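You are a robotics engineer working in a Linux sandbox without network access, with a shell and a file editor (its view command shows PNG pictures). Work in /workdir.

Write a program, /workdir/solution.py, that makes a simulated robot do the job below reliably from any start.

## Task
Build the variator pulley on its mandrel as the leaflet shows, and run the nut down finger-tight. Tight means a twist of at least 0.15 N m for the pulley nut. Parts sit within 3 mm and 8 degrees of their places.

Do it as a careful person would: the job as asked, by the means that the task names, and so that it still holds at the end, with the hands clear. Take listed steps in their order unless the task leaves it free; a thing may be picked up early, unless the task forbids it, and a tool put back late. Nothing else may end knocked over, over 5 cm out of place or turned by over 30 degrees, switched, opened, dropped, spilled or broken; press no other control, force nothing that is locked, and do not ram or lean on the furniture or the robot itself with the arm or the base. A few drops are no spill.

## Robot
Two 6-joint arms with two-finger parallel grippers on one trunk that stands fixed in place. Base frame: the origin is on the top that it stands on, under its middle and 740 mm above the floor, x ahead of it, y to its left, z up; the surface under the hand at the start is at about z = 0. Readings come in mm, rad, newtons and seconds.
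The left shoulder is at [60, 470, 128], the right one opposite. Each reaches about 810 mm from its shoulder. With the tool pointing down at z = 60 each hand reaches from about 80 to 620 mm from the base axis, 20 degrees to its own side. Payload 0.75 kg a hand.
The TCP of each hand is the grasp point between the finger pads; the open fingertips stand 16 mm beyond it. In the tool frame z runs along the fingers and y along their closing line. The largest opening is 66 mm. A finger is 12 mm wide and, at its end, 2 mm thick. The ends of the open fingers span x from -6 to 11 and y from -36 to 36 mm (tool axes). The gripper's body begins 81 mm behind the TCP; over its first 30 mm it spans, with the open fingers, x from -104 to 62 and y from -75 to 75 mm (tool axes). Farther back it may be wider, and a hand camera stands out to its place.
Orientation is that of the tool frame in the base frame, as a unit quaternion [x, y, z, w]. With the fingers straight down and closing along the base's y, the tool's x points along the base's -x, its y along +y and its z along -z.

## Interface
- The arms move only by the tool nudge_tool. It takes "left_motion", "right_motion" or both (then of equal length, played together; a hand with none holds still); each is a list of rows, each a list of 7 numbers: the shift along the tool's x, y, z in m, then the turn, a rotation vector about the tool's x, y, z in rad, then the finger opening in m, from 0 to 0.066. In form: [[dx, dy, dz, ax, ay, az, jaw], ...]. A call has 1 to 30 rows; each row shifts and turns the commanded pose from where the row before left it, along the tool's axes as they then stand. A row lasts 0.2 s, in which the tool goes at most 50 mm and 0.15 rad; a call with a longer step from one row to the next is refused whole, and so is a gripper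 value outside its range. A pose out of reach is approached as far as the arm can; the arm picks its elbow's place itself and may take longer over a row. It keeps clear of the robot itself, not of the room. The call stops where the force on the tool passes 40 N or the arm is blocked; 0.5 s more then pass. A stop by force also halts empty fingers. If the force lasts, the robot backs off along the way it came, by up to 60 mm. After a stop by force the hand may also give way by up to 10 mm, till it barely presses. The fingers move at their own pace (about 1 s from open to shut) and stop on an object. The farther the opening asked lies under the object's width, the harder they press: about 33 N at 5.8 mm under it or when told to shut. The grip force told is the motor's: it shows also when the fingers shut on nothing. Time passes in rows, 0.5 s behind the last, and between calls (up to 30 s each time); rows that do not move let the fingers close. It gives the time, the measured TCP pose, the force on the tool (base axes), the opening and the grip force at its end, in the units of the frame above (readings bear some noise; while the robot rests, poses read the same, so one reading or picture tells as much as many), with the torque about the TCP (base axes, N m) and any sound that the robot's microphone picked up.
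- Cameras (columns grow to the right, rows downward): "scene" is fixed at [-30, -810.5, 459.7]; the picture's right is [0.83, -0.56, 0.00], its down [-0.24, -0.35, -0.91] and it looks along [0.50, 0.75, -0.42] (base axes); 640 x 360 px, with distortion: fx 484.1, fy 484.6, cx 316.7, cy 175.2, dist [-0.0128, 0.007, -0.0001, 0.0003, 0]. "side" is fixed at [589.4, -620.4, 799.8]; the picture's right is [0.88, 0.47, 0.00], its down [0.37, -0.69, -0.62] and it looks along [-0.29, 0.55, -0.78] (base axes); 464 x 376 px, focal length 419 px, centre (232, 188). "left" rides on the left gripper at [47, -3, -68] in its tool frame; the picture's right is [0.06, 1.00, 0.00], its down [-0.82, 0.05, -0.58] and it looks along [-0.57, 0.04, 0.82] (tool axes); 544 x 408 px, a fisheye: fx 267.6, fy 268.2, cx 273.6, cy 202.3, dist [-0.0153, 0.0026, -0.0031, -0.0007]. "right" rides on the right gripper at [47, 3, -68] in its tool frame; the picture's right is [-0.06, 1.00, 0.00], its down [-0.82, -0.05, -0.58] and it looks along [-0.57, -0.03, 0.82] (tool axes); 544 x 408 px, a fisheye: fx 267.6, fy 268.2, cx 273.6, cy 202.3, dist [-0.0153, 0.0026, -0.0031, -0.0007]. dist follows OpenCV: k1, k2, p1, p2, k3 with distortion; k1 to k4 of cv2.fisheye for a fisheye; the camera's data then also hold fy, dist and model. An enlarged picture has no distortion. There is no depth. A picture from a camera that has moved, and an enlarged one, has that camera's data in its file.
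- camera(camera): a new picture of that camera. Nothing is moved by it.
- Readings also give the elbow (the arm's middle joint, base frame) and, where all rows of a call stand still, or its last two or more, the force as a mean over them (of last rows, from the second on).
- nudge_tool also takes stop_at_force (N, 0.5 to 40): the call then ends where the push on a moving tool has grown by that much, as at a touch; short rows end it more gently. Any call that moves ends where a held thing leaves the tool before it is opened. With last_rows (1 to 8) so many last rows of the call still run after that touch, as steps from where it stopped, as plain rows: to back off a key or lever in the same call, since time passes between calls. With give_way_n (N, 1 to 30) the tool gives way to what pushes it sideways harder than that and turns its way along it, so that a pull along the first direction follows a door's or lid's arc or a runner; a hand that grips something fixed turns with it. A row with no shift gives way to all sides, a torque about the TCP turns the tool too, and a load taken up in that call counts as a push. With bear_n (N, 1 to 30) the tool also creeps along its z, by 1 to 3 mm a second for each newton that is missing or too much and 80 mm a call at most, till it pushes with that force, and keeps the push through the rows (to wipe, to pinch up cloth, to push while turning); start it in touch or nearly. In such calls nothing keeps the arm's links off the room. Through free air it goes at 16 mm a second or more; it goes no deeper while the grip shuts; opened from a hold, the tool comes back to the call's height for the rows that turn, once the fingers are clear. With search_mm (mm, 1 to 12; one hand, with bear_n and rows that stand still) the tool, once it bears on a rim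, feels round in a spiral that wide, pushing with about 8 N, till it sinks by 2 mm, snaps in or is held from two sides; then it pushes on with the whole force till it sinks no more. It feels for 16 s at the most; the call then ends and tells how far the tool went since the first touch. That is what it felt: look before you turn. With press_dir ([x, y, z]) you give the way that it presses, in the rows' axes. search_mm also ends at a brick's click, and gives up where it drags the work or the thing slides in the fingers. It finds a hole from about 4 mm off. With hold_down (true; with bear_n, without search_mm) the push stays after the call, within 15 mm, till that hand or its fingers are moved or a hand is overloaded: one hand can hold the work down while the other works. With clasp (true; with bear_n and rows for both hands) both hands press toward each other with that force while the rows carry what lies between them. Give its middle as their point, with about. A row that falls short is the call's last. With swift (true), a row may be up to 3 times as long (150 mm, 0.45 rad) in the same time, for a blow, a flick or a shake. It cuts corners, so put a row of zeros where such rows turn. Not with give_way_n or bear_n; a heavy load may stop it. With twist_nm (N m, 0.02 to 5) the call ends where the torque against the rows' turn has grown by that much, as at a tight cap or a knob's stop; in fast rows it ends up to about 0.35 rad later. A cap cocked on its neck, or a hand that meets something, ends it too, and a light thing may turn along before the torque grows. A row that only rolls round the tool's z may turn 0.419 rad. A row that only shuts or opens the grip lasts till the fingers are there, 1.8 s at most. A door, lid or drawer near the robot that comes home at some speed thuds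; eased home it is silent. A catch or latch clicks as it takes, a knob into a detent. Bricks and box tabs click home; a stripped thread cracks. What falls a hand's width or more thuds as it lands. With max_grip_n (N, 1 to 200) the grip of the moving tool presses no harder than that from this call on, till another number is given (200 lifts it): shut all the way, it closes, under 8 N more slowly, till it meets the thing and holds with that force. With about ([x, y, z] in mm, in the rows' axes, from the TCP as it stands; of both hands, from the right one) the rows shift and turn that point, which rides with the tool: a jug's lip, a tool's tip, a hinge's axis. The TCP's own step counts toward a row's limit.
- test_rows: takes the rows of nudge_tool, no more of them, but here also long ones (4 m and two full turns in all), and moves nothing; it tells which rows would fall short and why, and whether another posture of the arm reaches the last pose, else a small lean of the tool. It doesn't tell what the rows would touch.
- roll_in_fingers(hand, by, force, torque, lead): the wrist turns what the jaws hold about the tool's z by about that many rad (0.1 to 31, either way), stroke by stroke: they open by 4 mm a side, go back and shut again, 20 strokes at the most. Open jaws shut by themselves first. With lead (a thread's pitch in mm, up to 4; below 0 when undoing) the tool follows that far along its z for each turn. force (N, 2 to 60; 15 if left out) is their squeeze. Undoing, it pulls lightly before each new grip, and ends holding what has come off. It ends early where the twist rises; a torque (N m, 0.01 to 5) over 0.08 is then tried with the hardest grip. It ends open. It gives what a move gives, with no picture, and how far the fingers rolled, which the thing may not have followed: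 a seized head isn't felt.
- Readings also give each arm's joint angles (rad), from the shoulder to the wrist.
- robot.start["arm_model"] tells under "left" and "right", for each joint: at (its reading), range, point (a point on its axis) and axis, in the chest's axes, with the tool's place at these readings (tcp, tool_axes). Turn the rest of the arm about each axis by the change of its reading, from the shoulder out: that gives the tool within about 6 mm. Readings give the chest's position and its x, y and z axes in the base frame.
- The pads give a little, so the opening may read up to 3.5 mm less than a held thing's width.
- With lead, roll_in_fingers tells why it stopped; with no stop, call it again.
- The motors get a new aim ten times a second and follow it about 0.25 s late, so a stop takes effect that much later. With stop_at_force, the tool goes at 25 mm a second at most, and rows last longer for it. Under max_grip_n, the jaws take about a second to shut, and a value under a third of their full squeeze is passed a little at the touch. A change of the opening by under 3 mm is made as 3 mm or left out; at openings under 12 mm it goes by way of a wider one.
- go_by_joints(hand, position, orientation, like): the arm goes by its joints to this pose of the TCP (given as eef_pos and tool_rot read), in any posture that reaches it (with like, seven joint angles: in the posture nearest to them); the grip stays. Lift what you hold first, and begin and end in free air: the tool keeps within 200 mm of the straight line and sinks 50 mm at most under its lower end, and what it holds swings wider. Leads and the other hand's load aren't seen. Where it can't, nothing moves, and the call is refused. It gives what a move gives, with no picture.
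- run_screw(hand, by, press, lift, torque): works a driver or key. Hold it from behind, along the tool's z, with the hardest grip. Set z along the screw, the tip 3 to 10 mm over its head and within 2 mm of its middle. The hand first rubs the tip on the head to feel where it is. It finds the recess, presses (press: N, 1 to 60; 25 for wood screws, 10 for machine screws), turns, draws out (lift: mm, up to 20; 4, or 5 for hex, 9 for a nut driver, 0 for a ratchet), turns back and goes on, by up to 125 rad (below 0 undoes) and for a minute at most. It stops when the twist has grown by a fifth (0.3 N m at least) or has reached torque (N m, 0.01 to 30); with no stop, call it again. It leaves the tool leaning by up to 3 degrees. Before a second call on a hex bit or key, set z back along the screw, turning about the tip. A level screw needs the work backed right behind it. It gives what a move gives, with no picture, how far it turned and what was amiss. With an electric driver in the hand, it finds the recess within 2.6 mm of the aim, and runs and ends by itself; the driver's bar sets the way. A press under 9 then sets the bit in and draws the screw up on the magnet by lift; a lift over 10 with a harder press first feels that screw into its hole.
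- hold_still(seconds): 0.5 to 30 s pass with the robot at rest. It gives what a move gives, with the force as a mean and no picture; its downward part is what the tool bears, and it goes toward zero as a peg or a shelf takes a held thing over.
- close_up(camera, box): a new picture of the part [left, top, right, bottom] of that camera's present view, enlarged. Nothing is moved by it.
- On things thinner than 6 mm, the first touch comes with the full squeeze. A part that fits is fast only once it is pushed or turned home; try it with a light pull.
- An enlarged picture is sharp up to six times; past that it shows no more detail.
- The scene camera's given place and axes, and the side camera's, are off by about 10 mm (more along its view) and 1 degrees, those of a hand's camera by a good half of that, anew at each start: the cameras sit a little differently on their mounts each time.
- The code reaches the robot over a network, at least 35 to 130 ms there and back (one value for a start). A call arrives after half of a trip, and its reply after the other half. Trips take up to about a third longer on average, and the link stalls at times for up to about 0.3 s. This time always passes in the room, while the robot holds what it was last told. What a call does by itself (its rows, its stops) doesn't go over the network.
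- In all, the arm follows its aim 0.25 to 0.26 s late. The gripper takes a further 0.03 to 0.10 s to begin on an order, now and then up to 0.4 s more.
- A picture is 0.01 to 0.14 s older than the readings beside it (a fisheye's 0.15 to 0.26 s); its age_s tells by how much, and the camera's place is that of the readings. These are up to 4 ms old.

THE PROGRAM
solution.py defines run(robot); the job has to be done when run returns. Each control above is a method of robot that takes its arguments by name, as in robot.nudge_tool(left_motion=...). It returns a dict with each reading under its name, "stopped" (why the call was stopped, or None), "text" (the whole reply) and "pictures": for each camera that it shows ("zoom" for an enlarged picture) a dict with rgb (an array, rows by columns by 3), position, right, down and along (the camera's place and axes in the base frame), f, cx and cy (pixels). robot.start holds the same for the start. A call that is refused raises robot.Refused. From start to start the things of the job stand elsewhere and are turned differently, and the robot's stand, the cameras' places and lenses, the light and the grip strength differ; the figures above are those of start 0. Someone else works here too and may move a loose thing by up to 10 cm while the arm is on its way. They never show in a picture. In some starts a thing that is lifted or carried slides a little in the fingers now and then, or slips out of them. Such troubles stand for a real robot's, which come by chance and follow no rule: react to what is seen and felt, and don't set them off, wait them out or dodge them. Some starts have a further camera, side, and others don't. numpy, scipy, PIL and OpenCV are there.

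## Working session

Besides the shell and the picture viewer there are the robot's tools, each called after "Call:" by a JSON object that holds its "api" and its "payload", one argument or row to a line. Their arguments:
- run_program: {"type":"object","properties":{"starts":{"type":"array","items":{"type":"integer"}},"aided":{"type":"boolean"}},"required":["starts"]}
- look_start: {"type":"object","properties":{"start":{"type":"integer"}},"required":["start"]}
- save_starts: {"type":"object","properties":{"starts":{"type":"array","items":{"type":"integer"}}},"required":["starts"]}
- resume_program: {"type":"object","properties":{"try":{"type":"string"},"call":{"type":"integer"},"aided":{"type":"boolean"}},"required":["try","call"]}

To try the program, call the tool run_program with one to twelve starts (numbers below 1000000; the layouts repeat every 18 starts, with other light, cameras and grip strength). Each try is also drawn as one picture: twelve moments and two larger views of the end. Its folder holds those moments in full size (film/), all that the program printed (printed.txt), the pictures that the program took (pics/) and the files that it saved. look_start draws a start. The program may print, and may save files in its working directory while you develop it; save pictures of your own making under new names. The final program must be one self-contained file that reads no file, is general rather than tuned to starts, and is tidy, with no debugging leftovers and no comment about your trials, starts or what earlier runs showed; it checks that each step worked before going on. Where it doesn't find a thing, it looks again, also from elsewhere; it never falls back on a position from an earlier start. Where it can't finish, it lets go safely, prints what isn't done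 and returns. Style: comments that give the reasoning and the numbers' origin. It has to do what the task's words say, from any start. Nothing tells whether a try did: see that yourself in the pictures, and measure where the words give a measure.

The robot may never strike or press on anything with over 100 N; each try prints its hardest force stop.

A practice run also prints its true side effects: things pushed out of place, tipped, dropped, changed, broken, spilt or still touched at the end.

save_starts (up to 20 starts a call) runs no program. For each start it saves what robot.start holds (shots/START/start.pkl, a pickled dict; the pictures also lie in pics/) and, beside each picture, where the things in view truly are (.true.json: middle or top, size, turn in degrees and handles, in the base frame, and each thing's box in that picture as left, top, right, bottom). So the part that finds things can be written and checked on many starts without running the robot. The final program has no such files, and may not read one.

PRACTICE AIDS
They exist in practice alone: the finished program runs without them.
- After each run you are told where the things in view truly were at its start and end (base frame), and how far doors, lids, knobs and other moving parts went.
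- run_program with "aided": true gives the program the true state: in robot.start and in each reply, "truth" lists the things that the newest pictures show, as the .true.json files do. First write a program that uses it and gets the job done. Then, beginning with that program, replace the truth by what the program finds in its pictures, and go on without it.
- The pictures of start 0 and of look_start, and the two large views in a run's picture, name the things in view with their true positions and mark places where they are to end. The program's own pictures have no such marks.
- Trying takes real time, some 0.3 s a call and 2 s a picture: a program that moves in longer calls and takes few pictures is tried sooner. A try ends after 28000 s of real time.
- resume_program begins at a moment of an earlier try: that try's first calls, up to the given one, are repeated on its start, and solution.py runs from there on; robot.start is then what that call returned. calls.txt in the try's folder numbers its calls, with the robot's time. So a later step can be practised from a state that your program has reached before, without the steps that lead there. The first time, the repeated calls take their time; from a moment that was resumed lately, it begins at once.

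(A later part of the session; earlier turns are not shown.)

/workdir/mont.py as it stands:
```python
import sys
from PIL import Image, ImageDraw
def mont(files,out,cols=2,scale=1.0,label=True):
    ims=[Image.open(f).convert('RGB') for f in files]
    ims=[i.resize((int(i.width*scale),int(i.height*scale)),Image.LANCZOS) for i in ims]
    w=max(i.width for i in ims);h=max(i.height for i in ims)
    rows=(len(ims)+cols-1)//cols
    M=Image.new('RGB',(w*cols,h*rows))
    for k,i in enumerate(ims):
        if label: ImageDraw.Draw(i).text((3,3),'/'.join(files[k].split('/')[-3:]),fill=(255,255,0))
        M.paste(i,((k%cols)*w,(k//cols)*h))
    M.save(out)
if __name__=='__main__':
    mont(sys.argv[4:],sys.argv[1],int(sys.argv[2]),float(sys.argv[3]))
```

View /workdir/v/a.png

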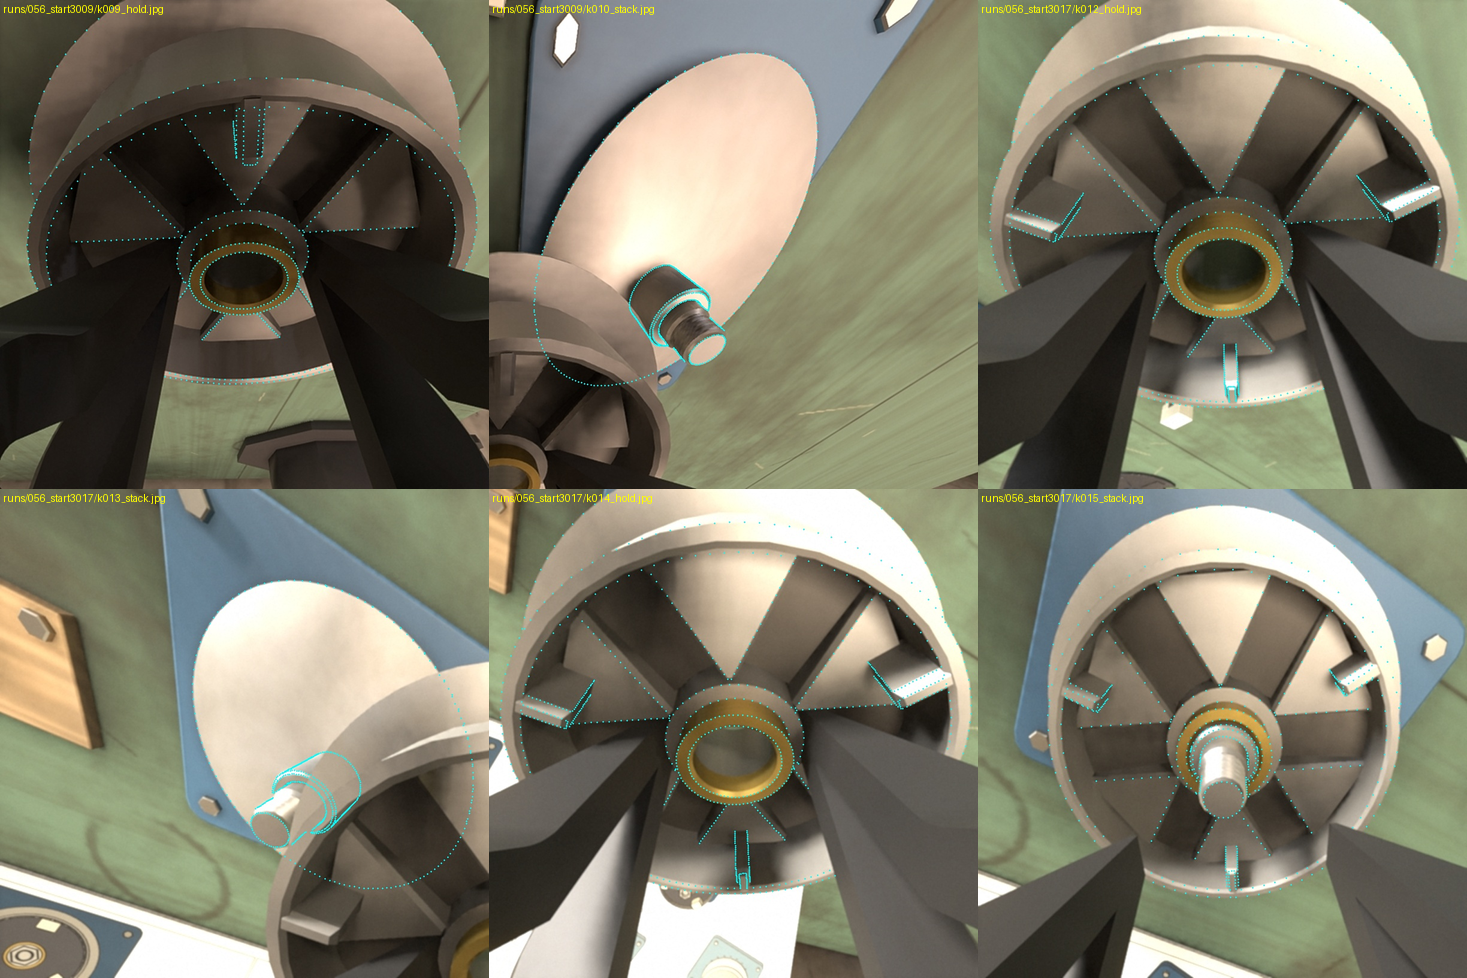

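Call:
{"api": "run_program", "payload": {
  "starts": [3006,3007,3008,3010,3011,3013,3014,3015,3019,3020,3021,3023]
}}

```text
start 3006: the program ran to its end; ended at 1193 s after 716 calls; force stops 0; side effects: none; picture: runs/057_start3006/film.png
truly, at the start (base frame, mm): steel bush middle [361.0, 151.0, 17.0], turned 87.0 degrees; sliding pulley face middle [159.0, 35.0, 19.0], turned 27.0 degrees; ramp plate middle [429.0, 235.0, 5.0], turned 24.0 degrees; roller weight middle [291.0, -270.0, 17.0], turned -90.0 degrees; roller weight middle [291.0, -315.0, 17.0], turned -91.0 degrees; roller weight middle [291.0, -360.0, 17.0], turned -90.0 degrees; roller weight middle [329.0, -270.0, 17.0], turned -90.0 degrees; roller weight middle [329.0, -315.0, 17.0], turned -90.0 degrees; roller weight middle [329.0, -360.0, 17.0], turned -90.0 degrees; slide guide middle [330.0, -139.0, 20.0], turned 106.0 degrees; slide guide middle [439.0, -263.0, 18.0], turned 93.0 degrees; slide guide middle [309.0, -392.0, 18.0], turned 153.0 degrees; thick washer middle [417.0, -394.0, 18.0], turned -90.0 degrees; pulley nut middle [217.0, -189.0, 7.0], turned -30.0 degrees; leaflet middle [623.0, -153.0, 133.0], turned -88.0 degrees
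truly, at the end (base frame, mm): steel bush middle [390.0, -110.0, 61.0], turned 52.0 degrees; sliding pulley face middle [390.0, -110.0, 63.0], turned 122.0 degrees; ramp plate middle [390.0, -110.0, 82.0], turned 0.0 degrees; roller weight middle [404.0, -132.0, 67.0], turned -58.0 degrees; roller weight middle [402.0, -87.0, 67.0], turned -118.0 degrees; roller weight middle [364.0, -110.0, 67.0], turned -178.0 degrees; roller weight middle [416.0, -109.0, 67.0], turned -178.0 degrees; roller weight middle [377.0, -87.0, 67.0], turned -58.0 degrees; roller weight middle [378.0, -133.0, 67.0], turned -118.0 degrees; slide guide middle [357.0, -92.0, 80.0], turned 151.0 degrees; slide guide middle [422.0, -90.0, 80.0], turned 31.0 degrees; slide guide middle [391.0, -146.0, 80.0], turned -89.0 degrees; thick washer middle [390.0, -110.0, 89.0], turned -72.0 degrees; pulley nut middle [390.0, -110.0, 97.0], turned -109.0 degrees
sliding face: something is in the way
sliding face: it is not as it was
sliding face: the mandrel does not look as it should
The pulley is built, and the nut is down and tight with about 0.30 N m.

start 3007: the program ran to its end; ended at 1325 s after 806 calls; force stops 0; side effects: none; picture: runs/057_start3007/film.png
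truly, at the start (base frame, mm): steel bush middle [213.0, 307.0, 17.0], turned -43.0 degrees; sliding pulley face middle [213.0, -48.0, 19.0], turned 168.0 degrees; ramp plate middle [255.0, 119.0, 5.0], turned -107.0 degrees; roller weight middle [291.0, -220.0, 17.0], turned -90.0 degrees; roller weight middle [291.0, -265.0, 17.0], turned -90.0 degrees; roller weight middle [291.0, -310.0, 17.0], turned -90.0 degrees; roller weight middle [329.0, -220.0, 17.0], turned -90.0 degrees; roller weight middle [329.0, -265.0, 17.0], turned -90.0 degrees; roller weight middle [329.0, -310.0, 17.0], turned -90.0 degrees; slide guide middle [348.0, 52.0, 10.0], turned -111.0 degrees; slide guide middle [283.0, -411.0, 10.0], turned 108.0 degrees; slide guide middle [131.0, -215.0, 10.0], turned 73.0 degrees; thick washer middle [417.0, -344.0, 18.0], turned -90.0 degrees; pulley nut middle [504.0, 149.0, 7.0], turned 31.0 degrees; leaflet middle [576.0, -120.0, 133.0], turned -94.0 degrees
truly, at the end (base frame, mm): steel bush middle [390.0, -60.0, 61.0], turned -45.0 degrees; sliding pulley face middle [390.0, -60.0, 63.0], turned 118.0 degrees; ramp plate middle [391.0, -60.0, 82.0], turned -123.0 degrees; roller weight middle [403.0, -83.0, 67.0], turned -62.0 degrees; roller weight middle [404.0, -38.0, 67.0], turned -122.0 degrees; roller weight middle [364.0, -60.0, 67.0], turned 178.0 degrees; roller weight middle [416.0, -61.0, 67.0], turned 178.0 degrees; roller weight middle [378.0, -37.0, 67.0], turned 118.0 degrees; roller weight middle [377.0, -82.0, 67.0], turned -122.0 degrees; slide guide middle [359.0, -41.0, 80.0], turned 148.0 degrees; slide guide middle [389.0, -97.0, 80.0], turned -92.0 degrees; slide guide middle [423.0, -43.0, 80.0], turned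 28.0 degrees; thick washer middle [390.0, -59.0, 89.0], turned -17.0 degrees; pulley nut middle [390.0, -60.0, 97.0], turned 9.0 degrees
ramp plate: the fingers missed it
ramp plate: it is not as it was
The pulley is built, and the nut is down and tight with about 0.29 N m.

start 3008: the program ran to its end; ended at 1323 s after 811 calls; force stops 0; side effects: none; picture: runs/057_start3008/film.png
truly, at the start (base frame, mm): steel bush middle [361.0, 169.0, 17.0], turned 111.0 degrees; sliding pulley face middle [195.0, 172.0, 19.0], turned -125.0 degrees; ramp plate middle [367.0, 467.0, 5.0], turned -171.0 degrees; roller weight middle [291.0, -120.0, 17.0], turned -90.0 degrees; roller weight middle [291.0, -165.0, 17.0], turned -90.0 degrees; roller weight middle [291.0, -210.0, 17.0], turned -90.0 degrees; roller weight middle [329.0, -120.0, 17.0], turned -90.0 degrees; roller weight middle [329.0, -165.0, 17.0], turned -90.0 degrees; roller weight middle [329.0, -210.0, 17.0], turned -96.0 degrees; slide guide middle [473.0, -39.0, 10.0], turned 177.0 degrees; slide guide middle [209.0, -155.0, 10.0], turned -106.0 degrees; slide guide middle [282.0, 52.0, 10.0], turned -154.0 degrees; thick washer middle [417.0, -244.0, 18.0], turned -90.0 degrees; pulley nut middle [243.0, 360.0, 7.0], turned -114.0 degrees; leaflet middle [608.0, 72.0, 133.0], turned -89.0 degrees
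truly, at the end (base frame, mm): steel bush middle [390.0, 40.0, 61.0], turned 72.0 degrees; sliding pulley face middle [390.0, 40.0, 63.0], turned -123.0 degrees; ramp plate middle [390.0, 40.0, 82.0], turned 116.0 degrees; roller weight middle [402.0, 17.0, 67.0], turned -63.0 degrees; roller weight middle [405.0, 61.0, 67.0], turned -123.0 degrees; roller weight middle [364.0, 41.0, 67.0], turned 177.0 degrees; roller weight middle [416.0, 38.0, 67.0], turned -3.0 degrees; roller weight middle [378.0, 63.0, 67.0], turned -63.0 degrees; roller weight middle [376.0, 19.0, 67.0], turned -123.0 degrees; slide guide middle [359.0, 60.0, 80.0], turned 147.0 degrees; slide guide middle [388.0, 3.0, 80.0], turned -93.0 degrees; slide guide middle [423.0, 56.0, 80.0], turned 27.0 degrees; thick washer middle [391.0, 40.0, 89.0], turned -44.0 degrees; pulley nut middle [390.0, 40.0, 97.0], turned -112.0 degrees
sliding face: the left hand was stopped: stopped in row 4 (left hand): the held thing left the tool; the commanded pose is now the measured one
nut: the fingers met something
The pulley is built, and the nut is down and tight with about 0.30 N m.

start 3010: the program ran to its end; ended at 1048 s after 639 calls; force stops 0; side effects: none; picture: runs/057_start3010/film.png
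truly, at the start (base frame, mm): steel bush middle [341.0, -57.0, 17.0], turned -154.0 degrees; sliding pulley face middle [226.0, 158.0, 19.0], turned 113.0 degrees; ramp plate middle [248.0, 351.0, 5.0], turned -109.0 degrees; roller weight middle [141.0, -220.0, 17.0], turned -90.0 degrees; roller weight middle [141.0, -265.0, 17.0], turned -90.0 degrees; roller weight middle [141.0, -310.0, 17.0], turned -90.0 degrees; roller weight middle [179.0, -220.0, 17.0], turned -90.0 degrees; roller weight middle [179.0, -265.0, 17.0], turned -90.0 degrees; roller weight middle [179.0, -310.0, 17.0], turned -90.0 degrees; slide guide middle [333.0, -330.0, 10.0], turned 138.0 degrees; slide guide middle [144.0, -128.0, 10.0], turned -39.0 degrees; slide guide middle [321.0, -257.0, 10.0], turned 113.0 degrees; thick washer middle [267.0, -344.0, 18.0], turned -90.0 degrees; pulley nut middle [344.0, -107.0, 7.0], turned -93.0 degrees; leaflet middle [489.0, -97.0, 133.0], turned -90.0 degrees
truly, at the end (base frame, mm): steel bush middle [240.0, -60.0, 61.0], turned -159.0 degrees; sliding pulley face middle [240.0, -60.0, 63.0], turned 121.0 degrees; ramp plate middle [240.0, -60.0, 82.0], turned -120.0 degrees; roller weight middle [254.0, -82.0, 67.0], turned -59.0 degrees; roller weight middle [266.0, -60.0, 67.0], turned -179.0 degrees; roller weight middle [226.0, -38.0, 67.0], turned 121.0 degrees; roller weight middle [253.0, -37.0, 67.0], turned -119.0 degrees; roller weight middle [214.0, -60.0, 67.0], turned 1.0 degrees; roller weight middle [227.0, -82.0, 67.0], turned -119.0 degrees; slide guide middle [240.0, -96.0, 80.0], turned -89.0 degrees; slide guide middle [208.0, -41.0, 80.0], turned 150.0 degrees; slide guide middle [272.0, -41.0, 80.0], turned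 30.0 degrees; thick washer middle [240.0, -59.0, 89.0], turned -57.0 degrees; pulley nut middle [240.0, -60.0, 97.0], turned -110.0 degrees
The pulley is built, and the nut is down and tight with about 0.35 N m.

start 3011: the program ran to its end; ended at 1133 s after 682 calls; force stops 0; side effects: none; picture: runs/057_start3011/film.png
truly, at the start (base frame, mm): steel bush middle [164.0, -11.0, 17.0], turned -43.0 degrees; sliding pulley face middle [201.0, 183.0, 19.0], turned 79.0 degrees; ramp plate middle [435.0, 355.0, 5.0], turned 119.0 degrees; roller weight middle [241.0, -120.0, 17.0], turned -90.0 degrees; roller weight middle [241.0, -165.0, 17.0], turned -90.0 degrees; roller weight middle [241.0, -210.0, 17.0], turned -90.0 degrees; roller weight middle [279.0, -120.0, 17.0], turned -90.0 degrees; roller weight middle [279.0, -165.0, 17.0], turned -90.0 degrees; roller weight middle [279.0, -210.0, 17.0], turned -90.0 degrees; slide guide middle [406.0, 205.0, 10.0], turned -109.0 degrees; slide guide middle [513.0, -269.0, 10.0], turned 111.0 degrees; slide guide middle [367.0, 178.0, 10.0], turned 55.0 degrees; thick washer middle [367.0, -244.0, 18.0], turned -90.0 degrees; pulley nut middle [201.0, 45.0, 7.0], turned 65.0 degrees; leaflet middle [584.0, 40.0, 133.0], turned -90.0 degrees
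truly, at the end (base frame, mm): steel bush middle [340.0, 40.0, 61.0], turned 14.0 degrees; sliding pulley face middle [340.0, 40.0, 63.0], turned 1.0 degrees; ramp plate middle [340.0, 40.0, 82.0], turned 120.0 degrees; roller weight middle [353.0, 17.0, 67.0], turned -59.0 degrees; roller weight middle [353.0, 62.0, 67.0], turned 61.0 degrees; roller weight middle [314.0, 39.0, 67.0], turned 1.0 degrees; roller weight middle [366.0, 39.0, 67.0], turned -179.0 degrees; roller weight middle [327.0, 62.0, 67.0], turned -59.0 degrees; roller weight middle [327.0, 17.0, 67.0], turned -119.0 degrees; slide guide middle [340.0, 3.0, 80.0], turned -89.0 degrees; slide guide middle [308.0, 58.0, 80.0], turned 151.0 degrees; slide guide middle [372.0, 58.0, 80.0], turned 30.0 degrees; thick washer middle [341.0, 40.0, 89.0], turned -53.0 degrees; pulley nut middle [340.0, 40.0, 97.0], turned 71.0 degrees
sliding face: something is in the way
The pulley is built, and the nut is down and tight with about 0.28 N m.

start 3013: the program ran to its end; ended at 1315 s after 781 calls; force stops 0; side effects: none; picture: runs/057_start3013/film.png
truly, at the start (base frame, mm): steel bush middle [332.0, 207.0, 17.0], turned -57.0 degrees; sliding pulley face middle [208.0, 309.0, 19.0], turned 175.0 degrees; ramp plate middle [377.0, 472.0, 5.0], turned 92.0 degrees; roller weight middle [141.0, -70.0, 17.0], turned -90.0 degrees; roller weight middle [141.0, -115.0, 17.0], turned -90.0 degrees; roller weight middle [141.0, -160.0, 17.0], turned -90.0 degrees; roller weight middle [179.0, -70.0, 17.0], turned -90.0 degrees; roller weight middle [179.0, -115.0, 17.0], turned -90.0 degrees; roller weight middle [179.0, -160.0, 17.0], turned -90.0 degrees; slide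 guide middle [106.0, 79.0, 10.0], turned 28.0 degrees; slide guide middle [346.0, -212.0, 10.0], turned 96.0 degrees; slide guide middle [-45.0, -60.0, 10.0], turned 108.0 degrees; thick washer middle [267.0, -194.0, 18.0], turned -90.0 degrees; pulley nut middle [327.0, -40.0, 7.0], turned -60.0 degrees; leaflet middle [471.0, 30.0, 133.0], turned -89.0 degrees
truly, at the end (base frame, mm): steel bush middle [240.0, 90.0, 61.0], turned -54.0 degrees; sliding pulley face middle [240.0, 90.0, 63.0], turned 118.0 degrees; ramp plate middle [240.0, 90.0, 82.0], turned -3.0 degrees; roller weight middle [226.0, 68.0, 67.0], turned 58.0 degrees; roller weight middle [214.0, 91.0, 67.0], turned -2.0 degrees; roller weight middle [228.0, 113.0, 67.0], turned -62.0 degrees; roller weight middle [253.0, 67.0, 67.0], turned -62.0 degrees; roller weight middle [266.0, 89.0, 67.0], turned -2.0 degrees; roller weight middle [254.0, 112.0, 67.0], turned 58.0 degrees; slide guide middle [273.0, 107.0, 80.0], turned 28.0 degrees; slide guide middle [238.0, 53.0, 80.0], turned -92.0 degrees; slide guide middle [209.0, 110.0, 80.0], turned 147.0 degrees; thick washer middle [240.0, 91.0, 89.0], turned -39.0 degrees; pulley nut middle [240.0, 90.0, 97.0], turned -113.0 degrees
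The pulley is built, and the nut is down and tight with about 0.32 N m.

start 3014: the program ran to its end; ended at 1127 s after 698 calls; force stops 0; side effects: none; picture: runs/057_start3014/film.png
truly, at the start (base frame, mm): steel bush middle [179.0, 185.0, 17.0], turned 17.0 degrees; sliding pulley face middle [231.0, 80.0, 19.0], turned 115.0 degrees; ramp plate middle [386.0, 239.0, 5.0], turned -132.0 degrees; roller weight middle [191.0, -270.0, 17.0], turned -90.0 degrees; roller weight middle [191.0, -315.0, 17.0], turned -90.0 degrees; roller weight middle [191.0, -360.0, 17.0], turned -90.0 degrees; roller weight middle [229.0, -270.0, 17.0], turned -90.0 degrees; roller weight middle [229.0, -315.0, 17.0], turned -90.0 degrees; roller weight middle [229.0, -360.0, 17.0], turned -90.0 degrees; slide guide middle [356.0, 63.0, 10.0], turned 114.0 degrees; slide guide middle [206.0, -35.0, 10.0], turned -58.0 degrees; slide guide middle [296.0, -199.0, 10.0], turned -26.0 degrees; thick washer middle [317.0, -394.0, 18.0], turned -90.0 degrees; pulley nut middle [174.0, -99.0, 7.0], turned -86.0 degrees; leaflet middle [493.0, -75.0, 133.0], turned -89.0 degrees
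truly, at the end (base frame, mm): steel bush middle [290.0, -110.0, 61.0], turned 12.0 degrees; sliding pulley face middle [290.0, -110.0, 63.0], turned 119.0 degrees; ramp plate middle [289.0, -110.0, 82.0], turned 118.0 degrees; roller weight middle [302.0, -132.0, 67.0], turned -61.0 degrees; roller weight middle [315.0, -110.0, 67.0], turned 0.0 degrees; roller weight middle [264.0, -109.0, 67.0], turned 0.0 degrees; roller weight middle [302.0, -87.0, 67.0], turned -121.0 degrees; roller weight middle [277.0, -87.0, 67.0], turned -61.0 degrees; roller weight middle [276.0, -132.0, 67.0], turned -121.0 degrees; slide guide middle [257.0, -90.0, 80.0], turned 149.0 degrees; slide guide middle [289.0, -147.0, 80.0], turned -91.0 degrees; slide guide middle [322.0, -92.0, 80.0], turned 29.0 degrees; thick washer middle [290.0, -110.0, 89.0], turned -60.0 degrees; pulley nut middle [290.0, -110.0, 97.0], turned -171.0 degrees
steel bush: it is not as it was
The pulley is built, and the nut is down and tight with about 0.32 N m.

start 3015: the program ran to its end; ended at 1368 s after 825 calls; force stops 0; side effects: none; picture: runs/057_start3015/film.png
truly, at the start (base frame, mm): steel bush middle [291.0, 364.0, 17.0], turned -120.0 degrees; sliding pulley face middle [253.0, 140.0, 19.0], turned 79.0 degrees; ramp plate middle [432.0, 345.0, 5.0], turned 18.0 degrees; roller weight middle [291.0, -120.0, 17.0], turned -90.0 degrees; roller weight middle [296.0, -165.0, 17.0], turned -89.0 degrees; roller weight middle [295.0, -210.0, 17.0], turned -90.0 degrees; roller weight middle [329.0, -120.0, 17.0], turned -90.0 degrees; roller weight middle [329.0, -165.0, 17.0], turned -90.0 degrees; roller weight middle [329.0, -210.0, 17.0], turned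 -90.0 degrees; slide guide middle [466.0, -152.0, 10.0], turned 33.0 degrees; slide guide middle [421.0, 139.0, 6.0], turned 83.0 degrees; slide guide middle [283.0, 51.0, 10.0], turned -62.0 degrees; thick washer middle [410.0, -186.0, 13.0], turned -89.0 degrees; pulley nut middle [481.0, -59.0, 7.0], turned 53.0 degrees; leaflet middle [627.0, 2.0, 133.0], turned -91.0 degrees
truly, at the end (base frame, mm): steel bush middle [390.0, 40.0, 61.0], turned -145.0 degrees; sliding pulley face middle [390.0, 40.0, 63.0], turned 119.0 degrees; ramp plate middle [390.0, 40.0, 82.0], turned -2.0 degrees; roller weight middle [403.0, 17.0, 67.0], turned -62.0 degrees; roller weight middle [404.0, 62.0, 67.0], turned -121.0 degrees; roller weight middle [364.0, 40.0, 67.0], turned -1.0 degrees; roller weight middle [416.0, 39.0, 67.0], turned 179.0 degrees; roller weight middle [377.0, 62.0, 67.0], turned -61.0 degrees; roller weight middle [376.0, 18.0, 67.0], turned -121.0 degrees; slide guide middle [423.0, 58.0, 80.0], turned 29.0 degrees; slide guide middle [358.0, 59.0, 80.0], turned 148.0 degrees; slide guide middle [389.0, 2.0, 80.0], turned -91.0 degrees; thick washer middle [390.0, 39.0, 89.0], turned 23.0 degrees; pulley nut middle [390.0, 40.0, 97.0], turned 72.0 degrees
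sliding face: the fingers missed it
sliding face: it is not as it was
The pulley is built, and the nut is down and tight with about 0.29 N m.

start 3019: the program ran to its end; ended at 1188 s after 706 calls; force stops 0; side effects: none; picture: runs/057_start3019/film.png
truly, at the start (base frame, mm): steel bush middle [223.0, 274.0, 17.0], turned 21.0 degrees; sliding pulley face middle [124.0, 134.0, 19.0], turned 93.0 degrees; ramp plate middle [322.0, 274.0, 5.0], turned -42.0 degrees; roller weight middle [191.0, -220.0, 17.0], turned -90.0 degrees; roller weight middle [191.0, -265.0, 17.0], turned -90.0 degrees; roller weight middle [191.0, -310.0, 17.0], turned -90.0 degrees; roller weight middle [229.0, -220.0, 17.0], turned -90.0 degrees; roller weight middle [229.0, -265.0, 17.0], turned -90.0 degrees; roller weight middle [229.0, -310.0, 17.0], turned -90.0 degrees; slide guide middle [383.0, -166.0, 10.0], turned -148.0 degrees; slide guide middle [372.0, -239.0, 10.0], turned 110.0 degrees; slide guide middle [492.0, -277.0, 10.0], turned 58.0 degrees; thick washer middle [311.0, -277.0, 12.0], turned -101.0 degrees; pulley nut middle [80.0, -41.0, 7.0], turned 164.0 degrees; leaflet middle [527.0, -19.0, 133.0], turned -86.0 degrees
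truly, at the end (base frame, mm): steel bush middle [290.0, -60.0, 61.0], turned 8.0 degrees; sliding pulley face middle [290.0, -60.0, 63.0], turned 123.0 degrees; ramp plate middle [290.0, -60.0, 82.0], turned 2.0 degrees; roller weight middle [302.0, -37.0, 67.0], turned -117.0 degrees; roller weight middle [304.0, -82.0, 67.0], turned 123.0 degrees; roller weight middle [316.0, -58.0, 67.0], turned -177.0 degrees; roller weight middle [276.0, -38.0, 67.0], turned 123.0 degrees; roller weight middle [264.0, -61.0, 67.0], turned -177.0 degrees; roller weight middle [278.0, -83.0, 67.0], turned -117.0 degrees; slide guide middle [321.0, -40.0, 80.0], turned 32.0 degrees; slide guide middle [291.0, -97.0, 80.0], turned -88.0 degrees; slide guide middle [257.0, -43.0, 80.0], turned 152.0 degrees; thick washer middle [290.0, -60.0, 89.0], turned -146.0 degrees; pulley nut middle [290.0, -60.0, 97.0], turned -104.0 degrees
ramp plate: the left hand was stopped: stopped in row 7 (left hand): the held thing left the tool; the commanded pose is now the measured one
nut: it is not as it was
The pulley is built, and the nut is down and tight with about 0.28 N m.

start 3020: the program ran to its end; ended at 1295 s after 769 calls; force stops 0; side effects: none; picture: runs/057_start3020/film.png
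truly, at the start (base frame, mm): steel bush middle [294.0, 68.0, 17.0], turned -57.0 degrees; sliding pulley face middle [174.0, 168.0, 19.0], turned -14.0 degrees; ramp plate middle [350.0, 216.0, 5.0], turned -153.0 degrees; roller weight middle [291.0, -220.0, 17.0], turned -90.0 degrees; roller weight middle [291.0, -265.0, 17.0], turned -90.0 degrees; roller weight middle [286.0, -310.0, 17.0], turned -90.0 degrees; roller weight middle [321.0, -220.0, 17.0], turned -90.0 degrees; roller weight middle [329.0, -265.0, 17.0], turned -90.0 degrees; roller weight middle [320.0, -310.0, 17.0], turned -90.0 degrees; slide guide middle [313.0, -139.0, 6.0], turned -11.0 degrees; slide guide middle [311.0, -398.0, 10.0], turned 39.0 degrees; slide guide middle [348.0, 40.0, 10.0], turned -169.0 degrees; thick washer middle [411.0, -324.0, 10.0], turned -95.0 degrees; pulley nut middle [275.0, -143.0, 7.0], turned 155.0 degrees; leaflet middle [578.0, -73.0, 133.0], turned -89.0 degrees
truly, at the end (base frame, mm): steel bush middle [390.0, -60.0, 61.0], turned -75.0 degrees; sliding pulley face middle [390.0, -60.0, 63.0], turned 0.0 degrees; ramp plate middle [390.0, -60.0, 82.0], turned 119.0 degrees; roller weight middle [403.0, -82.0, 67.0], turned -60.0 degrees; roller weight middle [403.0, -37.0, 67.0], turned -120.0 degrees; roller weight middle [364.0, -59.0, 67.0], turned -180.0 degrees; roller weight middle [416.0, -60.0, 67.0], turned -180.0 degrees; roller weight middle [377.0, -37.0, 67.0], turned -60.0 degrees; roller weight middle [377.0, -82.0, 67.0], turned -120.0 degrees; slide guide middle [358.0, -41.0, 80.0], turned 150.0 degrees; slide guide middle [390.0, -97.0, 80.0], turned -90.0 degrees; slide guide middle [422.0, -42.0, 80.0], turned 30.0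 degrees; thick washer middle [390.0, -60.0, 89.0], turned -126.0 degrees; pulley nut middle [390.0, -60.0, 97.0], turned 74.0 degrees
The pulley is built, and the nut is down and tight with about 0.28 N m.

start 3021: the program ran to its end; ended at 1200 s after 748 calls; force stops 0; side effects: none; picture: runs/057_start3021/film.png
truly, at the start (base frame, mm): steel bush middle [126.0, 262.0, 17.0], turned 112.0 degrees; sliding pulley face middle [325.0, 406.0, 19.0], turned 169.0 degrees; ramp plate middle [474.0, 370.0, 5.0], turned 91.0 degrees; roller weight middle [241.0, -70.0, 17.0], turned -90.0 degrees; roller weight middle [241.0, -115.0, 17.0], turned -90.0 degrees; roller weight middle [241.0, -160.0, 17.0], turned -90.0 degrees; roller weight middle [271.0, -70.0, 17.0], turned -90.0 degrees; roller weight middle [279.0, -115.0, 17.0], turned -90.0 degrees; roller weight middle [279.0, -160.0, 17.0], turned -90.0 degrees; slide guide middle [180.0, 151.0, 10.0], turned 161.0 degrees; slide guide middle [476.0, -158.0, 10.0], turned -14.0 degrees; slide guide middle [396.0, -288.0, 10.0], turned -9.0 degrees; thick washer middle [364.0, -143.0, 14.0], turned -95.0 degrees; pulley nut middle [194.0, 59.0, 7.0], turned -111.0 degrees; leaflet middle [567.0, 92.0, 133.0], turned -90.0 degrees
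truly, at the end (base frame, mm): steel bush middle [340.0, 90.0, 61.0], turned 138.0 degrees; sliding pulley face middle [341.0, 90.0, 63.0], turned 120.0 degrees; ramp plate middle [340.0, 90.0, 82.0], turned 119.0 degrees; roller weight middle [367.0, 90.0, 67.0], turned 0.0 degrees; roller weight middle [354.0, 113.0, 67.0], turned -120.0 degrees; roller weight middle [315.0, 90.0, 67.0], turned 0.0 degrees; roller weight middle [353.0, 68.0, 67.0], turned -60.0 degrees; roller weight middle [328.0, 113.0, 67.0], turned -60.0 degrees; roller weight middle [328.0, 68.0, 67.0], turned -120.0 degrees; slide guide middle [340.0, 53.0, 80.0], turned -90.0 degrees; slide guide middle [309.0, 109.0, 80.0], turned 149.0 degrees; slide guide middle [374.0, 109.0, 80.0], turned 29.0 degrees; thick washer middle [340.0, 90.0, 89.0], turned -91.0 degrees; pulley nut middle [340.0, 90.0, 97.0], turned -109.0 degrees
The pulley is built, and the nut is down and tight with about 0.26 N m.

start 3023: the program ran to its end; ended at 1147 s after 675 calls; force stops 0; side effects: none; picture: runs/057_start3023/film.png
truly, at the start (base frame, mm): steel bush middle [186.0, -75.0, 17.0], turned 88.0 degrees; sliding pulley face middle [341.0, 120.0, 19.0], turned -106.0 degrees; ramp plate middle [141.0, 213.0, 5.0], turned -66.0 degrees; roller weight middle [191.0, -220.0, 17.0], turned -90.0 degrees; roller weight middle [191.0, -265.0, 17.0], turned -90.0 degrees; roller weight middle [191.0, -310.0, 17.0], turned -90.0 degrees; roller weight middle [229.0, -220.0, 17.0], turned -90.0 degrees; roller weight middle [229.0, -265.0, 17.0], turned -90.0 degrees; roller weight middle [229.0, -310.0, 17.0], turned -90.0 degrees; slide guide middle [137.0, -65.0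, 10.0], turned -20.0 degrees; slide guide middle [39.0, -115.0, 10.0], turned -6.0 degrees; slide guide middle [373.0, -357.0, 10.0], turned 138.0 degrees; thick washer middle [321.0, -296.0, 14.0], turned -107.0 degrees; pulley nut middle [303.0, 240.0, 7.0], turned 33.0 degrees
truly, at the end (base frame, mm): steel bush middle [290.0, -60.0, 61.0], turned 72.0 degrees; sliding pulley face middle [290.0, -60.0, 63.0], turned -121.0 degrees; ramp plate middle [290.0, -60.0, 82.0], turned -3.0 degrees; roller weight middle [303.0, -83.0, 67.0], turned 119.0 degrees; roller weight middle [316.0, -60.0, 67.0], turned -1.0 degrees; roller weight middle [278.0, -38.0, 67.0], turned -61.0 degrees; roller weight middle [304.0, -38.0, 67.0], turned -121.0 degrees; roller weight middle [264.0, -59.0, 67.0], turned 179.0 degrees; roller weight middle [276.0, -83.0, 67.0], turned -121.0 degrees; slide guide middle [323.0, -43.0, 80.0], turned 28.0 degrees; slide guide middle [259.0, -41.0, 80.0], turned 148.0 degrees; slide guide middle [289.0, -97.0, 80.0], turned -91.0 degrees; thick washer middle [290.0, -60.0, 89.0], turned -61.0 degrees; pulley nut middle [290.0, -60.0, 97.0], turned -53.0 degrees
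The pulley is built, and the nut is down and tight with about 0.34 N m.
```

```bash
cd /workdir; for s in 3006 3008 3011 3015; do echo == $s; awk '/choose sliding face/{p=1} /choose roller/{p=0} p' runs/057_start$s/out.txt | grep -v "firm\|colour" | tr '\n' '~' | sed 's/~    \[/ [/g' | tr '~' '\n' | cut -c1-150 | head -48; done
```

```text
== 3006
choose sliding face 0.8 right 8 skew [0. 0. 0.] [162.433  34.467  19.576] 288.3
  hover 0.81 371 [-0.867 -6.125 -1.441 -0.44  -0.183 -0.124] [k011]
   creep 78.0 7.08 [0.8, 2.6, 3.9]
   creep 39.5 1.05 [0.3, 1.3, 4.2]
   creep 19.9 0.17 [-0.5, -2.6, 5.1]
   creep 9.9 1.91 [0.8, 3.9, 5.4]
   creep 5.2 0.73 [2.0, 4.7, 5.7]
   creep 4.8 0.68 [-0.4, -0.5, 8.3]
   creep 4.7 0.75 [-1.6, -4.6, 9.3]
   BUMP 4.71103181744337 4.1451283976493585 [-0.8, -4.9, 11.1] [1.283 0.669 1.219 0.209 1.306 1.284]
SETBACK something is in the way
choose sliding face 0.8 right 11 skew [0. 0. 0.] [161.505  28.487  18.135] 310.6
  hover 0.19 -206 [  2.169  -4.697  10.809  -0.973 -11.339 -10.473] [k012]
SETBACK it is not as it was
search sliding face [161.505  28.487  18.135]
examine [138. -32.   0.] 116 [('sliding face', 0.8, 415), ('sliding face', 0.8, 415)]
choose sliding face 0.8 right 8 skew [0. 0. 0.] [139.528 -31.668  17.888] 342.2
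  hover 0.82 368 [-0.096 -0.236  0.174  0.131  0.143 -0.026] [k013]
   creep 78.4 0.54 [-1.8, -10.0, -1.6]
   creep 38.7 1.14 [-0.3, 1.4, 3.7]
   creep 18.0 0.31 [0.4, 1.7, 4.4]
   creep 6.0 0.27 [1.6, 2.3, 3.0]
   creep 1.7 0.26 [0.1, -1.2, 2.4]
   sink 0.7 [0.799 0.103 1.92 ] [0.7, 1.2, 3.0]
   sink -0.8 [0.7   0.083 0.622] [-0.4, -2.4, 5.9]
  grip 33.8 32.1 [ 0.519  0.029 -0.29 ]
  hold 0.81 275 [-0.319 -0.086  0.067 -0.024  0.113 -0.059] 33.8 [k014]
deliver right True [ 392.543 -112.768   45.18 ] lean 12
  stack 0.0 0 [0. 0. 0.] [0. 0. 0.] [k015]
SETBACK the mandrel does not look as it should
deliver right True [ 392.543 -112.768   45.18 ] lean 12
  stack 0.78 12 [0.622 0.028 1.482] [ 0.005 -0.556  0.214] [k016]
  hold 0.79 263 [-0.017 -0.006  0.005 -0.022 -0.003 -0.016] 33.8 [k017]
   creep 37.8 1.20 [2.2, 2.8, -0.6]
   creep 17.5 1.04 [0.6, 1.9, 1.3]
   creep 7.1 1.39 [-0.2, 0.3, 1.0]
   creep 2.0 0.58 [2.0, 3.2, -0.1]
   creep -0.1 0.33 [13.0, 15.1, -2.3]
   sink 29.9 [-1.073 -0.52  28.848] [5.7, 5.5, 0.6]
   sink 24.9 [-1.042 -0.326 27.086] [1.3, 0.9, 0.4]
   sink 19.9 [-0.873 -0.52  20.96 ] [0.7, 1.1, 0.4]
   sink 14.9 [-0.676 -0.167 16.294] [0.2, 0.9, 1.4]
   sink 9.9 [-0.374  0.046 12.371] [2.0, 0.3, 0.0]
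   sink 4.9 [0.092 0.612 7.312] [-0.3, 1.2, 0.6]
   sink -0.1 [-0.003  0.508  1.105] [0.4, 0.0, 1.5]
   sink -3.0 [-0.09   0.418 -2.131] [1.4, 2.1, 1.9]
  stack 0.81 221 [-0.162  0.25  -2.126] [-0.273 -0.262  1.071] [k018] [k019]
  SEATED sliding face 0.82 340 0.0 0.2 [ 0.089  0.039 -0.029  0.099 -0.154  0.008]
== 3008
choose sliding face 0.3 left 3 skew [0. 0. 0.] [193.55  169.913  19.427] 257.3
  hover 0.81 422 [ 1.074  2.865 -1.198  0.431 -0.289  0.135] [k008]
   creep 80.8 4.23 [3.7, -8.2, -0.1]
   creep 40.1 0.71 [0.0, -1.5, 3.3]
   creep 19.7 0.42 [-0.3, -0.3, 4.6]
   creep 9.0 0.76 [1.1, -1.0, 4.1]
   creep 3.5 0.35 [1.4, -0.8, 3.9]
   sink 2.5 [-0.502 -0.729  2.162] [1.3, -1.0, 3.4]
   sink 0.0 [-0.55  -0.311  0.161] [0.0, -0.2, 4.5]
  grip 33.8 21.8 [-0.263 -0.113 -0.308]
SETBACK the left hand was stopped: stopped in row 4 (left hand): the held thing left the tool; the commanded pose is now the measured one
search sliding face [196.281 171.336  59.567]
examine [194. 172.   0.] 114 [('sliding face', 0.79, 388), ('sliding face', 0.79, 387)]
choose sliding face 0.4 left 12 skew [0. 0. 0.] [193.401 171.948  18.483] 284.0
  hover 0.8 433 [ 0.205  0.303  0.195 -0.118 -0.158 -0.016] [k009]
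   creep 77.6 1.48 [-2.3, 6.3, 0.4]
   creep 37.4 0.36 [0.4, -1.2, 3.8]
   creep 18.6 0.52 [0.1, -1.5, 4.5]
   creep 7.5 0.56 [1.5, -1.2, 3.8]
   creep 3.0 0.23 [0.2, -0.1, 3.8]
   sink 2.0 [0.68  0.336 2.146] [0.7, -0.7, 3.0]
   sink 0.0 [ 0.765 -0.179  0.124] [0.8, -1.2, 4.1]
  grip 33.8 21.8 [ 0.378 -0.005 -0.648]
  hold 0.73 266 [ 0.353  0.052 -0.147  0.081 -0.037  0.018] 33.8 [k010]
deliver left True [388.188  38.424  44.493] lean 8
  stack 0.8 164 [ 0.628 -1.258  1.477] [-0.184  0.124  0.   ] [k011]
  hold 0.73 265 [ 0.011 -0.007  0.014  0.034  0.032  0.002] 33.8 [k012]
   creep 36.2 1.50 [13.5, -15.8, -1.5]
   creep 18.8 0.90 [1.4, -2.8, 0.8]
   creep 7.9 0.18 [1.5, -1.6, 0.4]
   creep 2.7 0.83 [1.5, -1.9, 0.4]
   creep -0.8 0.52 [-3.0, 3.1, -1.1]
   sink 29.2 [ 0.45  -0.187 30.462] [11.8, -14.2, -0.5]
   sink 24.2 [-0.455 -0.848 29.056] [1.9, -2.0, 8.8]
   wiggle [ 0.108 -0.264 -1.564] [12.6, -14.8, -2.4]
   sink 19.5 [ 0.041  0.099 20.158] [-0.2, -2.3, 0.6]
   sink 14.5 [ 0.191  0.397 16.32 ] [0.2, -1.3, 1.5]
   sink 9.5 [-0.014  0.199 13.208] [-1.9, 1.0, 4.3]
   sink 4.5 [-0.113  0.547 10.346] [-1.9, 1.0, 8.3]
   wiggle [-0.012  0.721 -0.226] [10.8, -13.1, -2.2]
   sink 2.1 [-0.011  0.784  5.899] [-4.1, 5.3, 4.2]
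   sink -2.9 [0.086 0.867 3.809] [-1.6, 4.4, 6.2]
   sink -4.4 [-0.022  1.098  2.478] [-3.1, 4.1, 7.9]
   sink -5.9 [-0.091  0.894  0.539] [-2.4, 4.2, 7.5]
   sink -7.4 [ 0.119  1.064 -1.002] [-1.6, 4.5, 10.3]
   sink -8.9 [ 0.217  0.94  -1.122] [-1.6, 2.9, 11.6]
  stack 0.79 258 [-0.132  0.854 -1.547] [ 0.302 -0.477  0.154] [k013] [k014]
  SEATED sliding face 0.8 407 0.0 0.4 [-0.141  0.064 -0.015  0.1    0.361 -0.084]
== 3011
choose sliding face 0.1 left 4 skew [0. 0. 0.] [212.257 183.629  21.234] 291.3
  hover 0.83 441 [-0.977 -2.216 -1.895 -0.062 -0.177 -0.044] [k008]
   creep 80.6 2.03 [-0.6, 0.4, 3.4]
   creep 40.0 0.60 [-0.1, -0.3, 4.2]
   creep 18.7 0.76 [-0.6, -0.7, 3.6]
   creep 8.6 0.19 [0.0, -0.5, 4.0]
   creep 3.2 0.46 [1.8, -0.4, 3.7]
   sink 2.2 [ 0.28  -0.908  2.258] [-0.2, -1.8, 4.9]
   sink 0.0 [ 0.045 -0.547  0.144] [0.3, -0.6, 4.1]
  grip 33.8 32.7 [ 0.062 -0.56  -0.821]
  hold 0.77 212 [-0.123 -0.309 -0.237  0.165 -0.218  0.037] 33.8 [k009]
deliver left True [350.321  37.461  44.689] lean 4
  stack 0.77 34 [ 2.046 -5.02  -3.997] [ 4.506 -0.482  0.611] [k010]
  hold 0.77 211 [-0.039 -0.    -0.006 -0.035  0.021  0.024] 33.8 [k011]
   creep 35.7 1.10 [8.8, -13.1, -2.1]
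   creep 20.0 0.17 [7.8, -12.9, -1.1]
   creep 9.4 0.32 [0.2, -0.4, 4.2]
   creep 2.7 1.10 [-0.1, 1.4, 1.1]
   creep 2.1 1.05 [-3.8, 6.2, 4.9]
   creep 2.1 0.96 [-1.7, 4.3, 7.8]
   BUMP 2.0824893721206053 1.433432289232556 [1.2, 0.0, 14.1] [-0.992  0.601  1.089  0.038  1.394 -0.505]
SETBACK something is in the way
deliver left True [352.367  32.441  40.692] lean 4
  stack 0.8 192 [-0.029  3.277  5.454] [0.051 0.051 0.001] [k012]
  hold 0.73 187 [ 1.418  0.132 -0.412 -0.308  3.662  0.026] 33.8 [k013]
   creep 37.4 1.53 [10.3, -16.7, -1.3]
   creep 19.3 0.84 [0.6, -1.3, 0.6]
   creep 10.2 1.43 [0.0, -0.7, 1.5]
   creep 5.0 0.66 [-0.6, -0.1, 0.6]
   creep 1.8 0.60 [-0.3, 0.1, 1.0]
   creep -3.4 0.67 [7.5, -10.5, -4.5]
   sink 26.6 [-1.049  1.108 29.622] [4.2, -4.6, 11.0]
   wiggle [-0.87   0.908 -2.718] [10.1, -13.5, -2.7]
   sink 18.9 [-1.129  1.043 17.93 ] [-5.0, 6.9, -2.6]
   sink 13.9 [-1.132  0.942 15.866] [-0.7, 3.2, 1.2]
   sink 8.9 [-1.305  0.971 10.478] [-2.1, 2.9, 2.3]
   sink 3.9 [-1.256  1.245  6.061] [-0.8, 2.7, 2.3]
   sink -1.1 [-1.344  1.221  0.354] [-2.1, 3.1, 1.6]
   sink -3.0 [-1.264  1.055 -0.941] [-1.7, 1.8, 1.8]
   sink -4.5 [-1.253  0.958 -1.273] [-4.7, 7.2, 5.6]
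   sink -6.0 [-1.242  1.023 -1.284] [-3.0, 5.7, 8.6]
  stack 0.75 213 [-0.818  0.858 -1.309] [-0.07  -0.028 -0.095] [k014] [k015]
  SEATED sliding face 0.81 363 0.0 0.1 [ 0.032 -0.005 -0.011 -0.04  -0.041 -0.014]
== 3015
choose sliding face 0.3 left 3 skew [0. 0. 0.] [251.506 142.042  19.266] 272.4
  hover 0.81 423 [ 0.061 -0.502  0.115 -0.069  0.024  0.065] [k008]
   creep 77.9 2.32 [-0.3, -0.3, 4.1]
   creep 38.7 0.19 [0.4, 0.7, 3.3]
   creep 18.4 0.91 [-0.1, -1.4, 3.9]
   creep 8.3 0.76 [0.9, -1.2, 3.3]
   creep 2.8 0.27 [1.9, -1.0, 4.5]
   sink 1.8 [ 0.293 -1.19   3.22 ] [-0.2, -2.3, 4.2]
   sink 0.0 [ 0.238 -1.055  1.754] [-0.1, -0.4, 5.8]
   sink -1.5 [ 0.374 -1.4    0.448] [-0.7, -1.4, 5.7]
  grip 0.0 25.8 [ 0.213 -0.751 -1.688]
SETBACK the fingers missed it
choose sliding face 0.3 left 12 skew [0. 0. 0.] [251.575 141.563  19.381] 296.4
  hover 0.17 -233 [11.641 13.044  6.314 -1.041  5.962 -8.682] [k009]
SETBACK it is not as it was
search sliding face [251.575 141.563  19.381]
examine [284. 214.   0.] 116 [('sliding face', 0.79, 393), ('sliding face', 0.79, 392)]
choose sliding face 0.3 left 3 skew [0. 0. 0.] [283.572 212.642  19.787] 315.7
  hover 0.82 437 [ 0.573  0.2   -0.144  0.145 -0.265 -0.018] [k010]
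   creep 77.7 0.43 [-3.6, 3.8, 0.7]
   creep 38.2 0.31 [0.7, -0.8, 3.7]
   creep 17.5 0.87 [0.6, -1.6, 3.9]
   creep 7.7 0.93 [1.1, -0.5, 3.5]
   creep 2.0 0.72 [0.5, 0.1, 3.2]
   sink 1.0 [ 0.219 -0.525  1.449] [1.5, -0.9, 3.8]
   sink -0.5 [ 0.068 -0.527 -0.536] [0.2, 0.0, 5.1]
  grip 33.8 33.1 [ 0.144 -0.533 -0.919]
  hold 0.72 206 [-0.595  0.177  0.414 -0.021 -0.117  0.022] 33.8 [k011]
deliver left True [390.335  45.1    45.244] lean 8
  stack 0.84 124 [ 0.228 -0.199 -0.653] [0.116 0.009 0.001] [k012]
  hold 0.72 202 [ 0.02  -0.021  0.016  0.036  0.044 -0.004] 33.8 [k013]
   creep 37.2 2.05 [-8.4, 13.6, -7.4]
   creep 14.6 1.70 [9.6, -13.8, -2.7]
   creep 6.4 0.66 [-0.2, 1.3, -0.2]
   creep 3.2 0.40 [1.4, -1.1, 1.3]
   sink 33.2 [-0.846  0.414 34.252] [0.1, 0.1, 0.4]
   sink 28.2 [-0.183 -0.58  30.046] [0.2, -0.9, 0.6]
   sink 23.2 [-0.372 -0.137 25.287] [1.1, -0.2, 0.2]
   sink 18.2 [ 0.297 -0.915 20.249] [1.2, -0.5, 0.9]
   sink 13.2 [-0.217 -0.697 14.661] [0.7, -0.2, 0.5]
   sink 8.2 [-0.265 -0.607  9.462] [0.0, -0.9, 2.0]
   sink 3.2 [-0.226 -0.424  4.107] [0.7, -0.6, 1.0]
   sink -1.8 [-0.411 -0.359 -0.256] [0.4, -2.0, 4.4]
   sink -3.3 [-0.18  -0.591 -0.271] [2.3, -2.5, 8.4]
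  stack 0.75 223 [-0.447 -0.408 -0.12 ] [-0.072  0.173 -0.076] [k014] [k015]
  SEATED sliding face 0.78 359 0.0 0.2 [-0.059  0.023  0.014  0.151  0.192  0.012]
```

```bash
cd /workdir && python mont.py v/a.png 3 0.55 runs/057_start3006/k01[56]*.jpg runs/057_start3011/k01[02]*.jpg runs/057_start3008/k011*.jpg runs/057_start3015/k012*.jpg; for d in runs/05[67]_start*; do echo -n "$(basename $d): "; awk '/choose sliding face/{p=1} /choose roller/{p=0} p' $d/out.txt | grep -A1 "deliver.*True" | grep stack | cut -c1-18 | tr '\n' ' '; echo -n " | plate "; awk '/choose ramp plate/{p=1} /choose slide/{p=0} p' $d/out.txt | grep -A1 "deliver.*True" | grep stack | cut -c1-18 | tr '\n' ' '; echo; done; echo; for d in runs/05[1-3]_start*; do awk '/choose sliding face/{p=1} /choose roller/{p=0} p' $d/out.txt | grep -A1 "deliver.*True" | grep stack | awk '{printf "%s ", $3}'; done
```

```text
056_start3009:   stack 0.83 207 [  | plate   stack 0.7 145 [  
056_start3017:   stack 0.8 114 [   | plate   stack 0.71 157 [ 
057_start3006:   stack 0.0 0 [0.    stack 0.78 12 [0  | plate   stack 0.76 163 [ 
057_start3007:   stack 0.8 175 [   | plate   stack 0.77 177 [ 
057_start3008:   stack 0.8 164 [   | plate   stack 0.75 160 [ 
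057_start3010:   stack 0.83 228 [  | plate   stack 0.76 176 [ 
057_start3011:   stack 0.77 34 [    stack 0.8 192 [-  | plate   stack 0.79 147 [ 
057_start3013:   stack 0.83 91 [   | plate   stack 0.77 144 [   stack 0.78 171 [ 
057_start3014:   stack 0.86 156 [  | plate   stack 0.76 170 [ 
057_start3015:   stack 0.84 124 [  | plate   stack 0.74 130 [ 
057_start3019:   stack 0.81 176 [  | plate   stack 0.72 142 [ 
057_start3020:   stack 0.8 136 [-  | plate   stack 0.79 193 [ 
057_start3021:   stack 0.82 111 [  | plate   stack 0.76 149 [ 
057_start3023:   stack 0.81 201 [  | plate   stack 0.75 184 [ 

120 168 169 183 168 105 88 105 125 150 133 110 150 160 135 120 193 142 159 176 142 139 0 0 120 117 119 168 122 191 125 144 177 148 107 192 
```

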